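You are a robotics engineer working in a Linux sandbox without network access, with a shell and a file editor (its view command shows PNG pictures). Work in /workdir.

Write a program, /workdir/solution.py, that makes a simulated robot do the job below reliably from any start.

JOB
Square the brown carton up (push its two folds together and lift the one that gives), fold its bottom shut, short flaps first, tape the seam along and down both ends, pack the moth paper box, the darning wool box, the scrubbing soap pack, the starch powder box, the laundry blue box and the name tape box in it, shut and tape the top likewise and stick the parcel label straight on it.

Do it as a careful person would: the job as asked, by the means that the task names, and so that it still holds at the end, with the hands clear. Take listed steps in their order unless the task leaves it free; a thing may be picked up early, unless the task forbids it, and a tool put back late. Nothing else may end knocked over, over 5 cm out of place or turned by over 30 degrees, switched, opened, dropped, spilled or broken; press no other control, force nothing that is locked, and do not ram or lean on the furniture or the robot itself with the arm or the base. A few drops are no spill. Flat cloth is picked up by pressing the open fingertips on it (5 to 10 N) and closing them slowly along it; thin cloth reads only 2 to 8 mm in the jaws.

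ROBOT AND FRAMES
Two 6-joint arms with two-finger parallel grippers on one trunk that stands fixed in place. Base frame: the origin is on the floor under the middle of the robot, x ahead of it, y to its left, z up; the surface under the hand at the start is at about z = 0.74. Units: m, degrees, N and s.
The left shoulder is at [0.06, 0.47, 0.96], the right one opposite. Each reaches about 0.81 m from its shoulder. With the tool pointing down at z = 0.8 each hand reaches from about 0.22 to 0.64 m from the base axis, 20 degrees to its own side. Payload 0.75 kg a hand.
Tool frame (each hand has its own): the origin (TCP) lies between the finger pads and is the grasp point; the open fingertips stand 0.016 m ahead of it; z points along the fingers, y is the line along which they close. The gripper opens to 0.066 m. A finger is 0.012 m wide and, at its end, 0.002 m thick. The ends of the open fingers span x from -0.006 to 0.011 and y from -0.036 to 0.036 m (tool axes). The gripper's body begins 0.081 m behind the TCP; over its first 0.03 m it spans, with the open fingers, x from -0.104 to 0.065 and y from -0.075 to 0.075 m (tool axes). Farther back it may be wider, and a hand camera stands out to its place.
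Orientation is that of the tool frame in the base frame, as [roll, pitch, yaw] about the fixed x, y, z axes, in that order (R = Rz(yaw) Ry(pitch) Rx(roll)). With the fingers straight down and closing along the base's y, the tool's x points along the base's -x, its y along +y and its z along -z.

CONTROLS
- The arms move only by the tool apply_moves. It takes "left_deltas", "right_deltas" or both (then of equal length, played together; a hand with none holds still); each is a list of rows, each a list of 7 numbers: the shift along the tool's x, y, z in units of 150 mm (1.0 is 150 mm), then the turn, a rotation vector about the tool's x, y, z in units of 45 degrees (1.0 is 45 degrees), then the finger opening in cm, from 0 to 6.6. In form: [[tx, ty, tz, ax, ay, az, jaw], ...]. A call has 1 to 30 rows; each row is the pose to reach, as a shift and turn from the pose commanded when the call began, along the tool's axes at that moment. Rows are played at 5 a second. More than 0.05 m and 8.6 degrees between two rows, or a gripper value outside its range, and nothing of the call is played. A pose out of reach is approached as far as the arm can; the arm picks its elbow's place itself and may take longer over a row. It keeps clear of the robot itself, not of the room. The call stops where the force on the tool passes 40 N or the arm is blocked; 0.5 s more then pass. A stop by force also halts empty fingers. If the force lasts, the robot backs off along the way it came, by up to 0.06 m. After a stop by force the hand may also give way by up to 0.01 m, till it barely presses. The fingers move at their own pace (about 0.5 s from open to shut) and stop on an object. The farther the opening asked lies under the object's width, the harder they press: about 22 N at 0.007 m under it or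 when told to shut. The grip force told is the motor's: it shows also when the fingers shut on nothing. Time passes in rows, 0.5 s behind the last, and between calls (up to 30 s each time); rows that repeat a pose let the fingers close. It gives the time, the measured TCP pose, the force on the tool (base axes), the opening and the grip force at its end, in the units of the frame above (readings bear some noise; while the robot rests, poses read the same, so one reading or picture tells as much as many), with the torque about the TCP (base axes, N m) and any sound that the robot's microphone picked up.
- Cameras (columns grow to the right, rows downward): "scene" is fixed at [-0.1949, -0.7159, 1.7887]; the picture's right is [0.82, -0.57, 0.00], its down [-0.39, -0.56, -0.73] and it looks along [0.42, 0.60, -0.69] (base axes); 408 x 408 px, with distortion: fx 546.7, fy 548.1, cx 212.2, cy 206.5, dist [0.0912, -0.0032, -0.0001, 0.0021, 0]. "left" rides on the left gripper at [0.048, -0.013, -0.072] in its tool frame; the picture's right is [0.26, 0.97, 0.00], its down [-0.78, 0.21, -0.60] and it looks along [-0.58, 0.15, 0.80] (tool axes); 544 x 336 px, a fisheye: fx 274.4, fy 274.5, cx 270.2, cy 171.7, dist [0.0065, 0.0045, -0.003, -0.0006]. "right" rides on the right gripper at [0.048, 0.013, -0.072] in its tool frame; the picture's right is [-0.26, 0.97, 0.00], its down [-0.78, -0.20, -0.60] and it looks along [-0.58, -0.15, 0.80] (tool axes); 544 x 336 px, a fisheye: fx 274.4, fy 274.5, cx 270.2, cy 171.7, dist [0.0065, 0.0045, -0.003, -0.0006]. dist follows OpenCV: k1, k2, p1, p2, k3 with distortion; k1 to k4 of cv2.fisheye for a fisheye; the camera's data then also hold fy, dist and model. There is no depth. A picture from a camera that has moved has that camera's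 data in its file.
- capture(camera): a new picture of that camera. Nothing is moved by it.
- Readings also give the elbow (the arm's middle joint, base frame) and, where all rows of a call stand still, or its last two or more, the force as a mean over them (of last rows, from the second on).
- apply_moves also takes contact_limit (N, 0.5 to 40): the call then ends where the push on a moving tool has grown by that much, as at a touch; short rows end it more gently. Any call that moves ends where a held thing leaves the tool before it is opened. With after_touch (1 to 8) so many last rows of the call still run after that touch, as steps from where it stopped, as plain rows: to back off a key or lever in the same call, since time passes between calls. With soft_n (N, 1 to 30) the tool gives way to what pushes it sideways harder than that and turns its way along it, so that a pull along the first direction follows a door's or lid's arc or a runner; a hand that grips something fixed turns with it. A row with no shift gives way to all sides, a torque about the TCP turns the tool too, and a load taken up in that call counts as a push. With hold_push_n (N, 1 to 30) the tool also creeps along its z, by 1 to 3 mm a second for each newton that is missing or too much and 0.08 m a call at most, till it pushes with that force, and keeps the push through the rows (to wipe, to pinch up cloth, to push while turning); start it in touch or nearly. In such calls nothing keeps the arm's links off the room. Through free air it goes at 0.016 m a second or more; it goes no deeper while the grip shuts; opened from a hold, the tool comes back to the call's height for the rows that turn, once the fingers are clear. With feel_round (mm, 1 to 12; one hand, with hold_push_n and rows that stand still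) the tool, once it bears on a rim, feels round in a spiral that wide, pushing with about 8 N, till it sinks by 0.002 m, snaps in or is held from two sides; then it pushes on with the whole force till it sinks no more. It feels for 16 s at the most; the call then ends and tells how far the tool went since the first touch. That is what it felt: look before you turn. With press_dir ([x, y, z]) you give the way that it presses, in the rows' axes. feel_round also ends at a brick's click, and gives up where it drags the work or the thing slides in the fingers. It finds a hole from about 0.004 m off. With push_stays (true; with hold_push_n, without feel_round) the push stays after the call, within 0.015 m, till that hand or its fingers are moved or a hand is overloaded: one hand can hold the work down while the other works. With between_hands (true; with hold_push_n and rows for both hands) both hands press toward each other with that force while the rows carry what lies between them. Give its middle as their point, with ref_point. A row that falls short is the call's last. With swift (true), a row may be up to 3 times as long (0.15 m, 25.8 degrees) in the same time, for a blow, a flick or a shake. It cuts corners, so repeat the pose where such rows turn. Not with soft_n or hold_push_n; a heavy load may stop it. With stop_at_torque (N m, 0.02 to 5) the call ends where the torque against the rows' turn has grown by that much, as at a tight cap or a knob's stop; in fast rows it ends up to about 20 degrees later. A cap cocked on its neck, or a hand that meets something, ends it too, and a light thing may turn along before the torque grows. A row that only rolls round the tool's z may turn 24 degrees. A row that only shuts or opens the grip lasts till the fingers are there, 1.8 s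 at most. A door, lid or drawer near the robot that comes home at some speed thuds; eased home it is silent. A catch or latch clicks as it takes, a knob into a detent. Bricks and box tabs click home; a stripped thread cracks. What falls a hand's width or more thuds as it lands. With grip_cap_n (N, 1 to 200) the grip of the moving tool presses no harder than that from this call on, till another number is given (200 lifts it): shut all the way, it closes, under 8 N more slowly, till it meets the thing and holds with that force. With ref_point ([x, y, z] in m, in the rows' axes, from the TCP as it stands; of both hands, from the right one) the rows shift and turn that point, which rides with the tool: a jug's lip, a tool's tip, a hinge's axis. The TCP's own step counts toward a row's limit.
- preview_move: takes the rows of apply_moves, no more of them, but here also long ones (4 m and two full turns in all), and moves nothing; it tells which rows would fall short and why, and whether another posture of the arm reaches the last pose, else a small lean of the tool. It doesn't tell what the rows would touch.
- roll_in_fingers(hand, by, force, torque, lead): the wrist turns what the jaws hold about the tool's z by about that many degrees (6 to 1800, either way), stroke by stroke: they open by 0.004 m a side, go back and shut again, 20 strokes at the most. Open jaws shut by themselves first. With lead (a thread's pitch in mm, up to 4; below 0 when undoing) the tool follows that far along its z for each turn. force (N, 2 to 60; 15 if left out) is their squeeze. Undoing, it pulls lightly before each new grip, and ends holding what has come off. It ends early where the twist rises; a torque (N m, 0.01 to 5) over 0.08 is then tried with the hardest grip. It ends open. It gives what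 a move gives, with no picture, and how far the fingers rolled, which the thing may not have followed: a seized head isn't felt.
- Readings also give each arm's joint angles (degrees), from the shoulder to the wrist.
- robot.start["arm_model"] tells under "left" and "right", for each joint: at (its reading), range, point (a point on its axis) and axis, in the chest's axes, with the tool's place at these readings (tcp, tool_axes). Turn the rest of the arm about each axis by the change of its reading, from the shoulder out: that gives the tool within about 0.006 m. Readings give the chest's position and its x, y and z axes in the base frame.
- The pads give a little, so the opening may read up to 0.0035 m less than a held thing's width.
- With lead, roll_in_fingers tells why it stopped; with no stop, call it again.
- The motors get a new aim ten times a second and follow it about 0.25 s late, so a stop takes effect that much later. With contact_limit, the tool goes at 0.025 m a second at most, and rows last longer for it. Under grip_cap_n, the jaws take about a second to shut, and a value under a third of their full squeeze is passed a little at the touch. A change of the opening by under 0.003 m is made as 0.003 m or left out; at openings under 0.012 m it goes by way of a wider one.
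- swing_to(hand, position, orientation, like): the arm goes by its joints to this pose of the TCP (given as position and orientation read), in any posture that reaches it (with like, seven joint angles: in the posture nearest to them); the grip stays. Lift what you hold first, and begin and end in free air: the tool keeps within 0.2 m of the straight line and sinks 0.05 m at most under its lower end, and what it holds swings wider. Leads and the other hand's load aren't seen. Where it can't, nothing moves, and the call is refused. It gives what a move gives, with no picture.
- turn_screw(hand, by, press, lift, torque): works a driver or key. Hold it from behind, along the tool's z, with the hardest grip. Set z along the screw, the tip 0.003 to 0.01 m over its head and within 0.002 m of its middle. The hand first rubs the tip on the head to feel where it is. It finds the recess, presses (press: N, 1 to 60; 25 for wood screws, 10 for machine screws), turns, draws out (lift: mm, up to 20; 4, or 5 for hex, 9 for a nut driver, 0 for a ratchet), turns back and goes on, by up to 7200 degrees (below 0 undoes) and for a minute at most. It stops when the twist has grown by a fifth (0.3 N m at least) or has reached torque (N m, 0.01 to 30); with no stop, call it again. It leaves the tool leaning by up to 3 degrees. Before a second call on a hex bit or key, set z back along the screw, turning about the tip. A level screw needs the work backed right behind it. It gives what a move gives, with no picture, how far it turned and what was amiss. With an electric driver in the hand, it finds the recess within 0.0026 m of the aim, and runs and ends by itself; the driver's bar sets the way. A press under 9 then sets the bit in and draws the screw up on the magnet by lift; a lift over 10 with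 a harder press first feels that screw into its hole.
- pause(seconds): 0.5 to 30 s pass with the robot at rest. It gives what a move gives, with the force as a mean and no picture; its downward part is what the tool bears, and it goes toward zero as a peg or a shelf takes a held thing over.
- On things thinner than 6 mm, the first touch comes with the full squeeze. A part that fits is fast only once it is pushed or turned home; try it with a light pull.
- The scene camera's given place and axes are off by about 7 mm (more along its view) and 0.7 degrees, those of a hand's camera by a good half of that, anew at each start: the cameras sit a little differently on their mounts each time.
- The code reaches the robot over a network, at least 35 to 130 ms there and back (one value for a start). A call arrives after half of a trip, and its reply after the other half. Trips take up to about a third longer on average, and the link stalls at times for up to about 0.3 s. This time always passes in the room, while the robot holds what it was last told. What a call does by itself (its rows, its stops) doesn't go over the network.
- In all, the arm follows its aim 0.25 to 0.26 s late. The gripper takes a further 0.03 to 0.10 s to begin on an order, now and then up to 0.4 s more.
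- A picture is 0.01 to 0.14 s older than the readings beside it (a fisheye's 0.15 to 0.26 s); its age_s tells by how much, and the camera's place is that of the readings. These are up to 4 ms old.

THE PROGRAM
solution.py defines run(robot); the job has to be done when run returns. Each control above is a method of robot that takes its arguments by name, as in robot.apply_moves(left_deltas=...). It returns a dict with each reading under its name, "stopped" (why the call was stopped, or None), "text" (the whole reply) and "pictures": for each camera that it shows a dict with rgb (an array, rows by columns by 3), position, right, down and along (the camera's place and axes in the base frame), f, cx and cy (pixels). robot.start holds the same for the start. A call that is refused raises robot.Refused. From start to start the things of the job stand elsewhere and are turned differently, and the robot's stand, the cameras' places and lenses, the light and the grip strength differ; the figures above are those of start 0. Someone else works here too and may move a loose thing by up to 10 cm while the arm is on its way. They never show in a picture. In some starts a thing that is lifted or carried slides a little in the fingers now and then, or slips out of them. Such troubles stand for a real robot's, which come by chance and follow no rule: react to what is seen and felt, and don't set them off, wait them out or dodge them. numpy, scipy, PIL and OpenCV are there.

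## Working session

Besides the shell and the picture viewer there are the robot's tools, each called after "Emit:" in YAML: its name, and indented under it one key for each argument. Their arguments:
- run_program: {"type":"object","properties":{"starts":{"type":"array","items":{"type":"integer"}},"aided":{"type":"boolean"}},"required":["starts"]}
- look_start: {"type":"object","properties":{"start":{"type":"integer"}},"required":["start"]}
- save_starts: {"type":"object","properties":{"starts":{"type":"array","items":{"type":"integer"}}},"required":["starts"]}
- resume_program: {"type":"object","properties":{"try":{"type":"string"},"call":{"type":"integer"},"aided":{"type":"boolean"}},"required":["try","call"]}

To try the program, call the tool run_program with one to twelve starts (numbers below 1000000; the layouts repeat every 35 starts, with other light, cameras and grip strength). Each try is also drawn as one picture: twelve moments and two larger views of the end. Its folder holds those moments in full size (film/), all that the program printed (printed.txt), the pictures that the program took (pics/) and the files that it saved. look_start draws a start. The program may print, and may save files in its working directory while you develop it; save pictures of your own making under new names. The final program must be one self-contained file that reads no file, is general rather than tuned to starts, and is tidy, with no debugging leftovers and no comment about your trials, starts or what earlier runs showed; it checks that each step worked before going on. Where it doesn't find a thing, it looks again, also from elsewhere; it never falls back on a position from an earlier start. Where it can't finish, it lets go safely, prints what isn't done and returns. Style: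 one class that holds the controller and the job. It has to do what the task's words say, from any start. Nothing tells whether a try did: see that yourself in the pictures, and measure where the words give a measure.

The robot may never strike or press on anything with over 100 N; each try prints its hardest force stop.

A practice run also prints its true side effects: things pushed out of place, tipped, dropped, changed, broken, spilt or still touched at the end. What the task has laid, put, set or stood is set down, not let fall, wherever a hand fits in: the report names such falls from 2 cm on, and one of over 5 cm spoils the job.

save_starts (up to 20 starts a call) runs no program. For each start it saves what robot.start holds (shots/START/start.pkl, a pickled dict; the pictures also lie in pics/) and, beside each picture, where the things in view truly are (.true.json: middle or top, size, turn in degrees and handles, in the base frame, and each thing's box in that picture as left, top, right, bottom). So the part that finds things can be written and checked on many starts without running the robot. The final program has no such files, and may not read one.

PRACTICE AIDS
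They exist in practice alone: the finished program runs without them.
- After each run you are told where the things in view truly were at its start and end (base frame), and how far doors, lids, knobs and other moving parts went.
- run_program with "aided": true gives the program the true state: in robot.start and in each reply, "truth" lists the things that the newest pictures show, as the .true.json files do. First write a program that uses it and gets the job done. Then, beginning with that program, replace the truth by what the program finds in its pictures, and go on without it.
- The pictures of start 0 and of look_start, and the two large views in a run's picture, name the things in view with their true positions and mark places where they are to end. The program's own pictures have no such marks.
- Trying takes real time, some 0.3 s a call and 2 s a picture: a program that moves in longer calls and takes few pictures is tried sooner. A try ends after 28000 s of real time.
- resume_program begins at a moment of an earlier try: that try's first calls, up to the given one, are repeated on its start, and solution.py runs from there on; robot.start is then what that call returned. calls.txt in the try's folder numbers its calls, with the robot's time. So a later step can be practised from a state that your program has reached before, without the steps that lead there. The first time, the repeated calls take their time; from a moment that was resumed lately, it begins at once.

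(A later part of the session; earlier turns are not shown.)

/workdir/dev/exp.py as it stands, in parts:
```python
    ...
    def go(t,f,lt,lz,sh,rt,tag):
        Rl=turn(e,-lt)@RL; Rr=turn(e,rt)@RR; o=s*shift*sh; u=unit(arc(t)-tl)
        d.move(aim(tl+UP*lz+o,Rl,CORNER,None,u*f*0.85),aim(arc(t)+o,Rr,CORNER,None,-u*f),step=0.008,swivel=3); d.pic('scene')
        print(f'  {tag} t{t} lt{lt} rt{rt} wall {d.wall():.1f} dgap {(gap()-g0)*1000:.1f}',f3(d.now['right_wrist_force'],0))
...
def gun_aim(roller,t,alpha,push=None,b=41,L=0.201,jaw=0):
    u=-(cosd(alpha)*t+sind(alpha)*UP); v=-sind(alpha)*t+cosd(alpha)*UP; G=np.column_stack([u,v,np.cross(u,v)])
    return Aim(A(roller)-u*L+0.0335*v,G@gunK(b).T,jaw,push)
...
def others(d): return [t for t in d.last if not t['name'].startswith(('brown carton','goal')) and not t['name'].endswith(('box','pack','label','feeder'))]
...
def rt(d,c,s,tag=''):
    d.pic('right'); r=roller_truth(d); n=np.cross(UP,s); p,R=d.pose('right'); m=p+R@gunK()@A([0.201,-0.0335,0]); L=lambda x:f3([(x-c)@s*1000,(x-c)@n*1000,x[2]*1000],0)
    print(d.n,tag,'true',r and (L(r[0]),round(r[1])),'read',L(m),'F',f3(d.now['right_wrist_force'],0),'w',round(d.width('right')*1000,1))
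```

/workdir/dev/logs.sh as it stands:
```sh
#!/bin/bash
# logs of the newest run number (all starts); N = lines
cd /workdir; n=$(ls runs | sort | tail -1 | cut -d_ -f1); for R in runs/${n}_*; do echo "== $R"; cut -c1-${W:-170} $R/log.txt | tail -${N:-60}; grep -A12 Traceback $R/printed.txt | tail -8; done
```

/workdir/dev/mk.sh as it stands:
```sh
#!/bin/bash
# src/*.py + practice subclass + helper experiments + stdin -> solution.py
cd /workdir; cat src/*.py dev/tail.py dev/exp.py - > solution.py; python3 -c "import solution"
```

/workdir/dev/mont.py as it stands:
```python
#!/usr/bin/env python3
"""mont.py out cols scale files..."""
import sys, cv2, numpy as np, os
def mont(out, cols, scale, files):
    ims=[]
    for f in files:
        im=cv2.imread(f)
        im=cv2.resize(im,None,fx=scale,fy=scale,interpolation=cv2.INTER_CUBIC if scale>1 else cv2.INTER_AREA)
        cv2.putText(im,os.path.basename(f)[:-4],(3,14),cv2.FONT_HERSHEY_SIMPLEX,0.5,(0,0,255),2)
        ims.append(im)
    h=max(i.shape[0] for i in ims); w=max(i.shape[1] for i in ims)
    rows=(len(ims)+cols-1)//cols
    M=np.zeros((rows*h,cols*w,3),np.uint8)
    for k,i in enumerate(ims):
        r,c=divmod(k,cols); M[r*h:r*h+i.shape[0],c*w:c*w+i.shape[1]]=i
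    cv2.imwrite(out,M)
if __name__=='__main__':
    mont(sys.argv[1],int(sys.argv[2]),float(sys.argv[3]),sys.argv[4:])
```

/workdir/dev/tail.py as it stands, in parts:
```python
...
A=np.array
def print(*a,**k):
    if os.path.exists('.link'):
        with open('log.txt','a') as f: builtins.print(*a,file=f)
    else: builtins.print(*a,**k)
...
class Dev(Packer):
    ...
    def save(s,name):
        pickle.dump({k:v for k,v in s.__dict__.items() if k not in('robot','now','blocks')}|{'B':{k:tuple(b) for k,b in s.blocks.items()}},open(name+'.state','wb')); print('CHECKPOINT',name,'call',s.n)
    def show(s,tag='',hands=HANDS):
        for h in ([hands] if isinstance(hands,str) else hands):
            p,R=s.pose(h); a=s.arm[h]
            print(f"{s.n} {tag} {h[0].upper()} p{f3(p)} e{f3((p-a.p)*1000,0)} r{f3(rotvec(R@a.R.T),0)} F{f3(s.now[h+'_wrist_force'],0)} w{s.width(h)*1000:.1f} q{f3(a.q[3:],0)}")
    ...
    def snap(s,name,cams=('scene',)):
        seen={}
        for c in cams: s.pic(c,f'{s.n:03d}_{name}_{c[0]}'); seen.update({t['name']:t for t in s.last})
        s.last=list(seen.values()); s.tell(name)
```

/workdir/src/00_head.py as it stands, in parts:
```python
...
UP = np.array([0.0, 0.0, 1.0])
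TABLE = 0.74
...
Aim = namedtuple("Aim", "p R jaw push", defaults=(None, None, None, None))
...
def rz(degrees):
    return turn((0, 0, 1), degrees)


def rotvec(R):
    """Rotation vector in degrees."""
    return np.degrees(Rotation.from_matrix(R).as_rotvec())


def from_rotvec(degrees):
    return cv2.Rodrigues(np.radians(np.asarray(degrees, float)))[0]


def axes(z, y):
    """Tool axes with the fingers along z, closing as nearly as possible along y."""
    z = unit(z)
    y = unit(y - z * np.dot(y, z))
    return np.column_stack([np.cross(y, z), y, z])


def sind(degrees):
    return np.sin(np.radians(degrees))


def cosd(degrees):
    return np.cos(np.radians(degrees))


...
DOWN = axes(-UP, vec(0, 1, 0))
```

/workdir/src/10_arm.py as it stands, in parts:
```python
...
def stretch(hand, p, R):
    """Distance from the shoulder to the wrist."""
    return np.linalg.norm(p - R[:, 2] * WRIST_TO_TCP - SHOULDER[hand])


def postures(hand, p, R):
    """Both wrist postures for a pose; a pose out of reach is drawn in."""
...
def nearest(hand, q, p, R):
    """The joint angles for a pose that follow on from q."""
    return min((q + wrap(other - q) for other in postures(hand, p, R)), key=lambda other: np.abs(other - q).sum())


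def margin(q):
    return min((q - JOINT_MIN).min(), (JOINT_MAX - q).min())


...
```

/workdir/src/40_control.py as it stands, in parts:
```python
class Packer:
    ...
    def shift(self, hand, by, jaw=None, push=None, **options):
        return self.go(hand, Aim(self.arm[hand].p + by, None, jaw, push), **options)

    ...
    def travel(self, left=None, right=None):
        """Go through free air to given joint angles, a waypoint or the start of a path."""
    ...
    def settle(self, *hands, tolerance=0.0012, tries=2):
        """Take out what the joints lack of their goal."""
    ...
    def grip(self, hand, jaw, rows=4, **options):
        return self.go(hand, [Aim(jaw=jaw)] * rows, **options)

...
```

View /workdir/tmp/m.png

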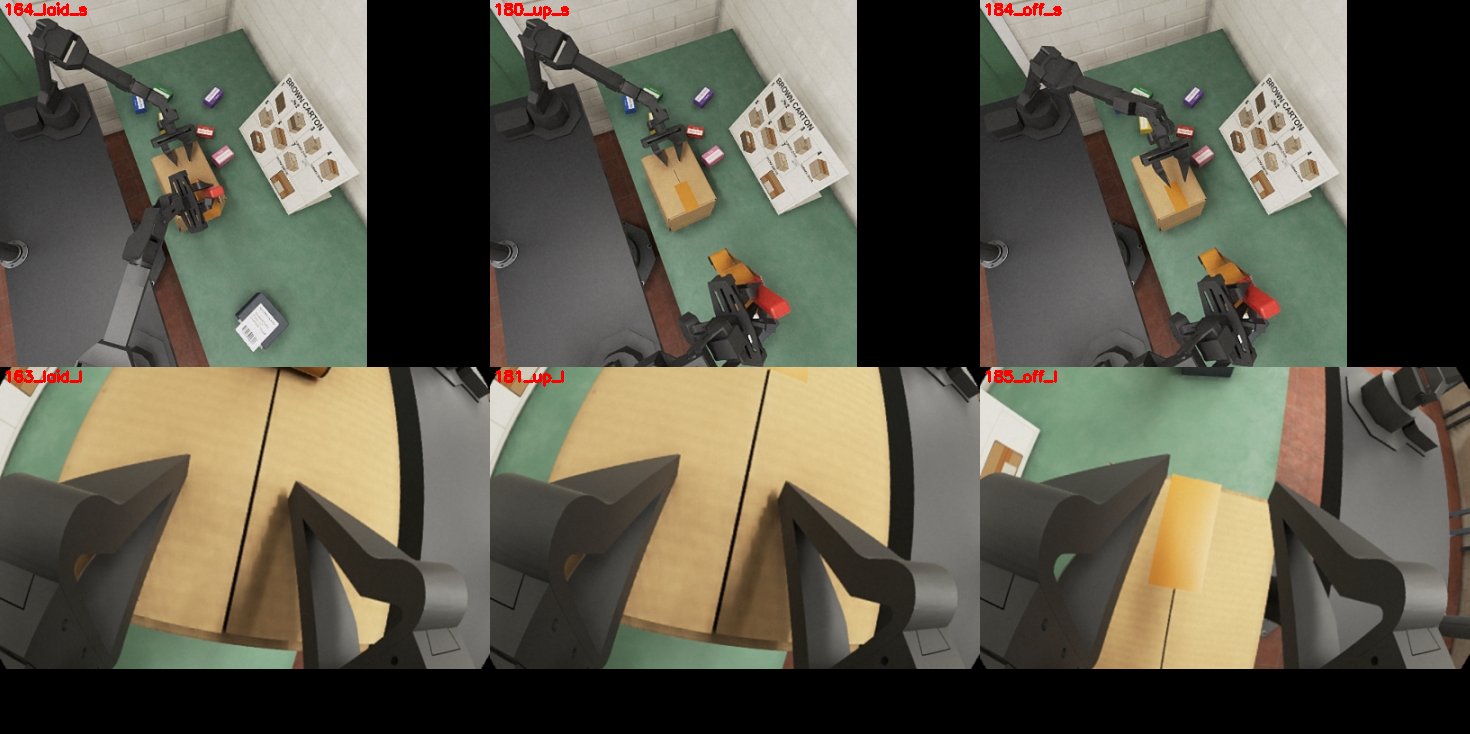

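```bash
cd /workdir
cat > tmp/a.py <<'E'
exec(open('/workdir/dev/off.py').read())
def track(h,path):
    res=[]
    for q in postures(h,*path[0][:2]):
        Q=[q]; st=0
        for a,b in zip(path,path[1:]):
            sp=rotvec(a.R.T@b.R)
            for t in np.linspace(0.2,1,5):
                p,R=a.p+t*(b.p-a.p),a.R@from_rotvec(t*sp); Q.append(nearest(h,Q[-1],p,R)); st=max(st,stretch(h,p,R))
        Q=A(Q); res.append((min(margin(q) for q in Q),np.abs(Q[:,4]).min(),st,Q))
    return res
if __name__=='__main__':
  for top in (0.93,0.845):
    for cx,cy in ((0.33,0),(0.38,0),(0.38,-0.06),(0.43,0),(0.43,-0.06)):
        o=''
        for yaw in (-60,-50,-40,-30,-20,-10):
            c=A([cx,cy,0]); s=rz(yaw)[:,0]; g=lambda a,z,al:gun_aim(c+a*s+UP*(top+z),-s,al)
            path=[g(0.16,-0.06,100),g(0.12,-0.06,100),g(0.12,0.015,100),g(0.05,0.012,100),g(-0.05,0.012,75),g(-0.135,0.012,52),g(-0.12,-0.06,50),g(-0.2,-0.06,50)]
            r=track('right',path); b=max((0,1),key=lambda i:r[i][0]); o+=f' | {yaw}: {"AB"[b]} m{r[b][0]:4.0f} q5 {r[b][1]:2.0f} r{r[b][2]:.2f}'
        print(top,cx,cy,o)
  c=A([0.38,0,0]); s=rz(-40)[:,0]; top=0.93;path=[g(0.16,-0.06,100),g(0.12,-0.06,100),g(0.12,0.015,100),g(0.05,0.012,100),g(-0.05,0.012,75),g(-0.135,0.012,52),g(-0.12,-0.06,50),g(-0.2,-0.06,50)]
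  print(track('right',path)[0][3][::5].round())
E
python3 tmp/a.py; sed -n '/^def track/,/return res/p' tmp/a.py >> dev/off.py
```

```text
0.93 0.33 0  | -60: A m  -2 q5 26 r0.76 | -50: A m -42 q5 29 r0.70 | -40: A m -36 q5 37 r0.64 | -30: A m -43 q5 45 r0.58 | -20: A m -46 q5 44 r0.58 | -10: A m -48 q5 40 r0.62
0.93 0.38 0  | -60: A m -44 q5 28 r0.75 | -50: A m -36 q5 33 r0.70 | -40: A m -35 q5 42 r0.64 | -30: A m -41 q5 46 r0.58 | -20: A m -43 q5 44 r0.61 | -10: A m -46 q5 38 r0.65
0.93 0.38 -0.06  | -60: A m -46 q5 28 r0.70 | -50: A m -40 q5 35 r0.64 | -40: A m -45 q5 43 r0.58 | -30: A m -48 q5 43 r0.55 | -20: A m -50 q5 40 r0.59 | -10: A m -51 q5 36 r0.63
0.93 0.43 0  | -60: A m -39 q5 30 r0.76 | -50: A m -34 q5 38 r0.70 | -40: A m -31 q5 48 r0.63 | -30: A m -37 q5 49 r0.61 | -20: A m -41 q5 43 r0.65 | -10: A m -43 q5 31 r0.69
0.93 0.43 -0.06  | -60: A m -39 q5 31 r0.70 | -50: A m -36 q5 39 r0.64 | -40: A m -42 q5 45 r0.58 | -30: A m -45 q5 44 r0.59 | -20: A m -48 q5 39 r0.63 | -10: A m -48 q5 29 r0.67
0.845 0.33 0  | -60: A m -64 q5 10 r0.74 | -50: A m -54 q5 15 r0.68 | -40: A m -50 q5 26 r0.62 | -30: A m -56 q5 29 r0.56 | -20: A m -62 q5 28 r0.54 | -10: A m -67 q5 25 r0.58
0.845 0.38 0  | -60: A m -57 q5 12 r0.74 | -50: A m -48 q5 20 r0.68 | -40: A m -48 q5 30 r0.62 | -30: A m -55 q5 30 r0.55 | -20: A m -61 q5 29 r0.58 | -10: A m -67 q5 23 r0.62
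0.845 0.38 -0.06  | -60: A m -58 q5 14 r0.68 | -50: A m -53 q5 24 r0.62 | -40: A m -59 q5 27 r0.56 | -30: A m -64 q5 27 r0.51 | -20: A m -69 q5 25 r0.55 | -10: A m -75 q5 20 r0.59
0.845 0.43 0  | -60: A m -49 q5 16 r0.74 | -50: A m -41 q5 25 r0.68 | -40: A m -45 q5 33 r0.61 | -30: A m -52 q5 32 r0.58 | -20: A m -59 q5 28 r0.62 | -10: A m -67 q5 22 r0.66
0.845 0.43 -0.06  | -60: A m -51 q5 18 r0.68 | -50: A m -49 q5 28 r0.62 | -40: A m -56 q5 29 r0.55 | -30: A m -62 q5 28 r0.55 | -20: A m -68 q5 24 r0.60 | -10: A m -76 q5 18 r0.64
[[ 25.  20.  76.  36.  46. 143.]
 [ 30.  17.  80.  34.  42. 147.]
 [ 30.  17.  66.  27.  54. 157.]
 [ 39.  13.  73.  20.  48. 166.]
 [ 71.  18.  64. -31.  57. 201.]
 [ 92.  46.  26. -54.  83. 198.]
 [ 91.  44.  43. -58.  75. 210.]
 [ 97.  54.  26. -58.  83. 207.]]
```

```bash
cd /workdir
cat >> dev/exp.py <<'E'
def put_gun(d,centre,yaw,u=-0.055):
    G=rz(yaw); R=G@DOWN; p=A(centre)+G@A([u,-0.0175,-0.003]); U=G[:,0]
    arc=lambda b:Aim(p+0.2*(UP*sind(b)+U*(1-cosd(b))),R)
    d.travel(right=Aim(arc(41).p+0.1*UP,R)); d.go('right',Aim(arc(41).p+0.02*UP)); d.settle('right')
    d.go('right',[arc(b) for b in (41,30,20,10,0)],step=0.01); a=d.arm['right']; a.load=None; a.held=np.zeros((0,3)); d.show('put','right')
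    d.grip('right',5,3); d.shift('right',0.15*UP); d.snap('put',['right']); print(others(d))
E
dev/mk.sh <<'E'
def run(robot):
    d=Dev(robot,'047_start5/gun'); z0=TABLE+0.186; c=A([0.412,0.004,0]); s=rz(-88)[:,0]; t=-s
    P=lambda a,z:c+a*s+UP*z; g=lambda a,z,al,f=ZERO:gun_aim(P(a,z),t,al,f)
    for w in [(0.13,0.88,105),(0.12,0.88,105,t*4),(0.115,0.88,105,t*6),(0.115,0.9,105,t*6),(0.115,0.925,105,t*6),(0.12,0.94,105,t*4),(0.12,0.96,105),(0.09,0.96,105),(0.09,0.945,105,-5*UP),(0.05,0.945,110,-5*UP),(0.0,0.945,115,-5*UP),(-0.02,0.945,115,-5*UP)]:
        d.go('right',g(*w),step=0.006); rt(d,c,s,str(w[:2]))
    d.save('laid')
    for z in (0.98,1.02,1.04,1.06,1.08,1.1): d.go('right',g(-0.02,z,115),step=0.01); print(z)
    d.go('right',g(0.2,1.1,110)); put_gun(d,[0.593,-0.318,0.769],-2)
    d.shift('left',0.1*UP,push=ZERO); d.shift('left',0.1*t); d.save('half')
    d.travel(right=Aim(A([0.41,-0.2,0.98]),axes(A([0,0.8,-0.6]),A([-1.,0,0])),6.6)); d.snap('see',['right','scene'])
E
```

```text
(no output)
```

Emit:
resume_program:
  try: "047_start5"
  call: 139
  aided: true

```text
start 5: the program ran to its end; ended at 302 s after 44 calls; force stops 0; side effects: none; picture: runs/048_start5/film.png
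truly, at the start (base frame, m): brown carton middle [0.403, 0.074, 0.742], turned -79.0 degrees; moth paper box middle [0.477, 0.498, 0.752], turned 127.0 degrees; brown carton inside top [0.359, 0.066, 0.828], turned -79.0 degrees; darning wool box middle [0.687, 0.393, 0.755], turned 31.0 degrees; scrubbing soap pack middle [0.443, 0.347, 0.757], turned 75.0 degrees; starch powder box middle [0.604, 0.106, 0.759], turned -163.0 degrees; laundry blue box middle [0.366, 0.48, 0.755], turned -98.0 degrees; name tape box middle [0.585, 0.244, 0.753], turned 147.0 degrees; parcel label middle [0.446, -0.499, 0.815], turned -71.0 degrees; brown carton front bottom flap middle [0.311, 0.057, 0.742], turned to 0.0 degrees (shut 90.0, open 0.0); brown carton left bottom flap middle [0.308, 0.092, 0.749], turned to 0.0 degrees (shut 90.0, open 0.0); brown carton back bottom flap middle [0.342, -0.11, 0.752], turned to 0.0 degrees (shut 90.0, open 0.0); brown carton left wall middle [0.396, 0.109, 0.749], turned to 2.0 degrees (shut 90.0, open 0.0); brown carton back wall middle [0.434, -0.093, 0.752], turned to 178.0 degrees (shut 90.0, open 0.0); brown carton left top flap middle [0.485, 0.125, 0.749], turned to 0.0 degrees (shut 90.0, open 0.0); brown carton front top flap middle [0.495, 0.092, 0.742], turned to 0.0 degrees (shut 90.0, open 0.0)
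truly, at the end (base frame, m): brown carton middle [0.325, 0.0, 0.876], turned -88.0 degrees; moth paper box middle [0.477, 0.498, 0.752], turned 127.0 degrees; brown carton inside top [0.412, 0.004, 0.921], turned -88.0 degrees; darning wool box middle [0.687, 0.393, 0.755], turned 31.0 degrees; scrubbing soap pack middle [0.443, 0.347, 0.757], turned 75.0 degrees; starch powder box middle [0.604, 0.106, 0.759], turned -163.0 degrees; laundry blue box middle [0.366, 0.48, 0.755], turned -98.0 degrees; name tape box middle [0.585, 0.244, 0.753], turned 147.0 degrees; parcel label middle [0.446, -0.499, 0.815], turned -71.0 degrees; brown carton right wall middle [0.417, -0.118, 0.876], turned to 90.1 degrees (shut 90.0, open 0.0); brown carton right bottom flap middle [0.415, -0.075, 0.923], turned to 90.0 degrees (shut 90.0, open 0.0); brown carton left bottom flap middle [0.409, 0.083, 0.923], turned to 90.0 degrees (shut 90.0, open 0.0); brown carton right top flap middle [0.417, -0.118, 0.787], turned to -0.0 degrees (shut 90.0, open 0.0); brown carton back bottom flap middle [0.456, 0.006, 0.927], turned to 90.3 degrees (shut 90.0, open 0.0); brown carton front bottom flap middle [0.368, 0.002, 0.927], turned to 90.2 degrees (shut 90.0, open 0.0); brown carton back wall middle [0.499, 0.008, 0.876], turned to 89.9 degrees (shut 90.0, open 0.0)
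truly, parts that move: brown carton front bottom flap turns from 90 (shut) to 0 (open) degrees: 0 at the start, 0 to 90.3 on the way, 90.2 at the end; brown carton left bottom flap turns from 90 (shut) to 0 (open) degrees: 0 at the start, 0 to 90 on the way, 90 at the end; brown carton back bottom flap turns from 90 (shut) to 0 (open) degrees: 0 at the start, 0 to 90.3 on the way, 90.3 at the end; brown carton left wall turns from 90 (shut) to 0 (open) degrees: 2 at the start, 2 to 2 on the way, 2 at the end; brown carton back wall turns from 90 (shut) to 0 (open) degrees: 178 at the start, 89.9 to 178 on the way, 89.9 at the end; brown carton left top flap turns from 90 (shut) to 0 (open) degrees: 0 at the start, 0 to 0 on the way, 0 at the end; brown carton front top flap turns from 90 (shut) to 0 (open) degrees: 0 at the start, 0 to 0.4 on the way, 0.4 at the end; brown carton right bottom flap turns from 90 (shut) to 0 (open) degrees: 90 at the start, 90 to 90 on the way, 90 at the end
```

```bash
cd /workdir && W=170 dev/logs.sh; R=$(ls -d runs/* | tail -1); python3 dev/mont.py tmp/m.png 2 1.3 $R/*see_s.png $R/*see_r.png
```

```text
== runs/048_start5
141 (0.13, 0.88) true ('[137 1 876]', 104) read [131 2 880] F [-2 -3 -5] w 21.7
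143 (0.12, 0.88) true ('[135 -2 872]', 102) read [125 2 878] F [-2 -6 -4] w 21.7
145 (0.115, 0.88) true ('[136 -1 867]', 99) read [119 2 877] F [-2 -8 -6] w 22.0
  >> 146 heard: rip
147 (0.115, 0.9) true ('[135 -3 883]', 99) read [115 -5 895] F [-0 -4 -6] w 22.3
  >> 148 heard: rip
149 (0.115, 0.925) true ('[135 -3 908]', 99) read [114 -5 920] F [-0 -4 -7] w 22.3
  >> 150 heard: rip
151 (0.12, 0.94) true ('[132 -2 930]', 101) read [114 -5 941] F [0 -1 -5] w 22.3
153 (0.12, 0.96) true ('[130 1 949]', 102) read [118 -2 960] F [-0 0 -8] w 21.7
155 (0.09, 0.96) true ('[103 4 950]', 102) read [91 3 960] F [-2 -3 -6] w 21.7
  >> 156 heard: rip
157 (0.09, 0.945) true ('[98 5 940]', 103) read [86 6 949] F [2 -0 7] w 21.7
  >> 158 heard: rip
159 (0.05, 0.945) true ('[60 5 940]', 108) read [51 5 950] F [-0 -3 4] w 21.7
  >> 160 heard: rip, rip
161 (0.0, 0.945) true ('[5 4 941]', 114) read [-3 4 951] F [-1 -2 0] w 21.7
  >> 162 heard: rip
163 (-0.02, 0.945) true ('[-12 7 940]', 113) read [-21 4 951] F [-2 -3 1] w 21.7
CHECKPOINT laid call 163
0.98
1.02
  >> 166 heard: snap
1.04
1.06
1.08
1.1
175 put R p[0.541 -0.333 0.771] e[4 1 5] r[0 -1 0] F[-0 -0 0] w21.7 q[0 55 18]
   T put C[0.325 0.000 0.876] yaw-88.0 tilt90 babo=90 bato=1 bawa=90 frbo=90 in[0.412 0.004 0.921] y-88 lebo=90 ribo=90
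[{'name': 'red tape gun', 'centre': [0.594, -0.318, 0.769], 'size': [0.307, 0.125, 0.058], 'yaw': 0.0, 'tilt': 0, 'foot_top_z': [0.74, 0.798], 'handles': [[0.5, -0.335, 0
CHECKPOINT half call 180
   T see C[0.325 0.000 0.876] yaw-88.0 tilt90 babo=90 bawa=90 frbo=90 in[0.412 0.004 0.921] y-88 lebo=90 ribo=90 rito=-0 riwa=90
```

View /workdir/tmp/m.png

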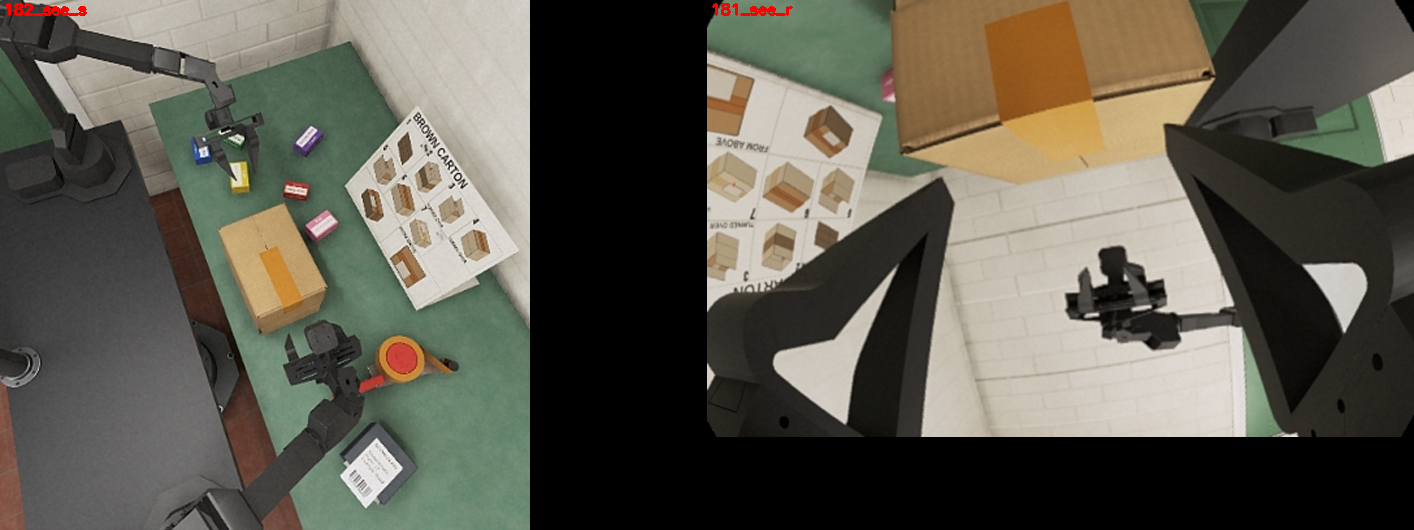

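```bash
cd /workdir; ls; cat src/00_head.py src/10_arm.py src/20_camera.py
```

```text
dev
pics
runs
shots
solution.py
src
start0
tmp
"""Square up, tape, pack, shut and label a carton with two arms."""
from collections import namedtuple
from types import SimpleNamespace

import cv2
import numpy as np
from scipy.spatial.transform import Rotation

HANDS = ("left", "right")
OTHER = {"left": "right", "right": "left"}
UP = np.array([0.0, 0.0, 1.0])
TABLE = 0.74

# A waypoint: TCP position, tool axes, opening (cm) and wanted push (N). None keeps the last value.
Aim = namedtuple("Aim", "p R jaw push", defaults=(None, None, None, None))


class Failed(Exception):
    """A step of the job did not work."""


# ---------------------------------------------------------------- geometry

def vec(*values):
    return np.array(values, float)


def unit(v):
    return np.asarray(v, float) / np.linalg.norm(v)


def turn(axis, degrees):
    return cv2.Rodrigues(unit(axis) * np.radians(degrees))[0]


def rx(degrees):
    return turn((1, 0, 0), degrees)


def ry(degrees):
    return turn((0, 1, 0), degrees)


def rz(degrees):
    return turn((0, 0, 1), degrees)


def rotvec(R):
    """Rotation vector in degrees."""
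    return np.degrees(Rotation.from_matrix(R).as_rotvec())


def from_rotvec(degrees):
    return cv2.Rodrigues(np.radians(np.asarray(degrees, float)))[0]


def axes(z, y):
    """Tool axes with the fingers along z, closing as nearly as possible along y."""
    z = unit(z)
    y = unit(y - z * np.dot(y, z))
    return np.column_stack([np.cross(y, z), y, z])


def sind(degrees):
    return np.sin(np.radians(degrees))


def cosd(degrees):
    return np.cos(np.radians(degrees))


def wrap(degrees, period=360):
    return (degrees + period / 2) % period - period / 2


def heading(v):
    return np.degrees(np.arctan2(v[1], v[0]))


def aim(point, R, offset, jaw=None, push=None):
    """The waypoint that puts the tool's point `offset` at `point`."""
    return Aim(point - R @ np.asarray(offset, float), R, jaw, push)


DOWN = axes(-UP, vec(0, 1, 0))


# ---------------------------------------------------------------- arm model

SIDE = {"left": -1, "right": 1}
SHOULDER = {hand: vec(0.06, -0.47 * side, 0.96) for hand, side in SIDE.items()}
UPPER_ARM, FOREARM, WRIST_TO_TCP, ELBOW_OFFSET = 0.3059, 0.3, 0.2, 11.31
REACH = 0.601
JOINT_MIN, JOINT_MAX = vec(-175, -104, 2, -175, -105, -175), vec(175, 70, 178, 175, 126, 175)
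JOINT_STIFFNESS = vec(86, 290, 300, 45, 93, 20)
JOINT_FRICTION, FRICTION_PER_SAG = vec(0.28, 0.21, 0.57, 0.19, 0.2, 0.41), vec(0, 0.45, 0, 1, 0, 0)
SLACK = vec(1.5, 1.8, 1.45, 0.4, 0.2, 0.5)  # share of the friction that a small reversal has to overcome


def links(hand, q):
    """TCP, tool axes, elbow, wrist and the six joint axes."""
    side = SIDE[hand]
    waist = rz(side * q[0])
    elbow = SHOULDER[hand] + waist @ ry(q[1] + ELBOW_OFFSET)[:, 2] * UPPER_ARM
    forearm = waist @ ry(q[1] + q[2])
    wrist = elbow + forearm[:, 2] * FOREARM
    rolled = forearm @ rz(side * q[3])
    R = rolled @ ry(q[4]) @ rz(side * q[5])
    hinges = np.array([side * UP, waist[:, 1], waist[:, 1], side * forearm[:, 2], rolled[:, 1], side * R[:, 2]])
    return wrist + R[:, 2] * WRIST_TO_TCP, R, elbow, wrist, hinges


def forward(hand, q):
    return links(hand, q)[:2]


def stretch(hand, p, R):
    """Distance from the shoulder to the wrist."""
    return np.linalg.norm(p - R[:, 2] * WRIST_TO_TCP - SHOULDER[hand])


def postures(hand, p, R):
    """Both wrist postures for a pose; a pose out of reach is drawn in."""
    side = SIDE[hand]
    w = p - R[:, 2] * WRIST_TO_TCP - SHOULDER[hand]
    d = np.clip(np.linalg.norm(w), 0.06, REACH)
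    waist, dip = heading(w), np.degrees(np.arctan2(np.hypot(w[0], w[1]), w[2]))
    upper = np.degrees(np.arccos((UPPER_ARM ** 2 + d * d - FOREARM ** 2) / (2 * UPPER_ARM * d)))
    lower = np.degrees(np.arccos((FOREARM ** 2 + d * d - UPPER_ARM ** 2) / (2 * FOREARM * d)))
    shoulder = dip - upper - ELBOW_OFFSET
    M = (rz(waist) @ ry(dip + lower)).T @ R
    bend = np.degrees(np.arccos(np.clip(M[2, 2], -1, 1)))
    roll, twist = heading(M[:, 2]), np.degrees(np.arctan2(M[2, 1], -M[2, 0]))
    return [vec(side * waist, shoulder, dip + lower - shoulder, side * wrap(roll + flip), sign * bend,
                side * wrap(twist + flip)) for sign, flip in ((1, 0), (-1, 180))]


def nearest(hand, q, p, R):
    """The joint angles for a pose that follow on from q."""
    return min((q + wrap(other - q) for other in postures(hand, p, R)), key=lambda other: np.abs(other - q).sum())


def margin(q):
    return min((q - JOINT_MIN).min(), (JOINT_MAX - q).min())


def yielding(hand, q, force, offset=(0, 0, 0)):
    """How far the joints give, in degrees, to a force on the tool's point `offset`."""
    p, R, elbow, wrist, hinges = links(hand, q)
    levers = p + R @ np.asarray(offset, float) - np.array([SHOULDER[hand]] * 2 + [elbow] + [wrist] * 3)
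    return np.degrees(np.cross(hinges, levers) @ force / JOINT_STIFFNESS)


def sag(hand, q):
    """How far the joints give, in degrees, to the arm's own weight."""
    _, R, elbow, wrist, hinges = links(hand, q)
    shoulder, z = SHOULDER[hand], R[:, 2]
    levers = np.array([UP, 0.86 * (elbow - shoulder) + 2.06 * (wrist - shoulder) + 0.25 * z,
                       1.74 * (wrist - elbow), 0.5 * z, 0.37 * z, UP])
    return np.einsum("ij,ij->i", hinges, np.cross(levers, -UP))


# Corners of the hand in its tool frame: fingertips, finger rail, both cameras and the wrist.
HULL = np.array([(0.003, y, 0.016) for y in (-0.036, 0.036)] + [(0, 0, -0.03)]
                + [(x, y, z) for x in (-0.034, 0.019) for y in (-0.075, 0, 0.075) for z in (-0.072, -0.105)]
                + [(x, y, z) for x, zs in ((-0.104, (-0.087, -0.13)), (0.065, (-0.065, -0.1)))
                   for y in (-0.025, 0.025) for z in zs]
                + [(x, y, z) for x in (-0.03, 0.03) for y in (-0.035, 0.035) for z in (-0.16, -0.23)])
READY = vec(0, -25, 110)
JOINT_SWEEP = vec(1, 1, 1, 0.5, 0.5, 0.25)


class Block(namedtuple("Block", "centre yaw size top")):
    """An upright block that stands in the arms' way."""

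    def distance(self, points):
        flat = np.abs((points[:, :2] - self.centre[:2]) @ rz(self.yaw)[:2, :2]) - np.asarray(self.size) / 2
        beyond = np.column_stack([flat, points[:, 2] - self.top])
        return (np.linalg.norm(np.maximum(beyond, 0), axis=1) + np.minimum(beyond.max(axis=1), 0)).min()


# ---------------------------------------------------------------- cameras

def camera_axes(picture):
    return np.column_stack([picture["right"], picture["down"], picture["along"]])


def project(picture, points):
    """Pixels of points given in the base frame."""
    x, y, z = np.moveaxis((np.asarray(points) - picture["position"]) @ camera_axes(picture), -1, 0)
    k = picture["dist"]
    if picture["model"] == "fisheye":
        radius = np.hypot(x, y) + 1e-12
        angle = np.minimum(np.arctan2(radius, z), 1.5)
        scale = angle * np.polyval([*k[3::-1], 1], angle ** 2) / radius
        x, y = x * scale, y * scale
    else:
        x, y = x / z, y / z
        square = x * x + y * y
        scale = np.polyval([k[4], k[1], k[0], 1], square)
        x, y = (x * scale + 2 * k[2] * x * y + k[3] * (square + 2 * x * x),
                y * scale + 2 * k[3] * x * y + k[2] * (square + 2 * y * y))
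    return np.stack([picture["f"] * x + picture["cx"], picture["fy"] * y + picture["cy"]], axis=-1)


def rays(picture, pixels):
    """Directions of pixels in the base frame."""
    pixels = np.asarray(pixels, float).reshape(-1, 1, 2)
    K = np.array([[picture["f"], 0, picture["cx"]], [0, picture["fy"], picture["cy"]], [0, 0, 1]])
    undistort = cv2.fisheye.undistortPoints if picture["model"] == "fisheye" else cv2.undistortPoints
    flat = undistort(pixels, K, np.asarray(picture["dist"], float)).reshape(-1, 2)
    directions = np.column_stack([flat, np.ones(len(flat))]) @ camera_axes(picture).T
    return directions / np.linalg.norm(directions, axis=1, keepdims=True)


def on_plane(picture, pixels, z):
    directions = rays(picture, pixels)
    return picture["position"] + directions * ((z - picture["position"][2]) / directions[:, 2:])


def sample(image, pixels):
    """Colours at pixels of any shape; zero outside the picture."""
    grid = np.asarray(pixels, np.float32).reshape(pixels.shape[0], -1, 2)
    return cv2.remap(image, grid, None, cv2.INTER_LINEAR).reshape(pixels.shape[:-1] + image.shape[2:])
```

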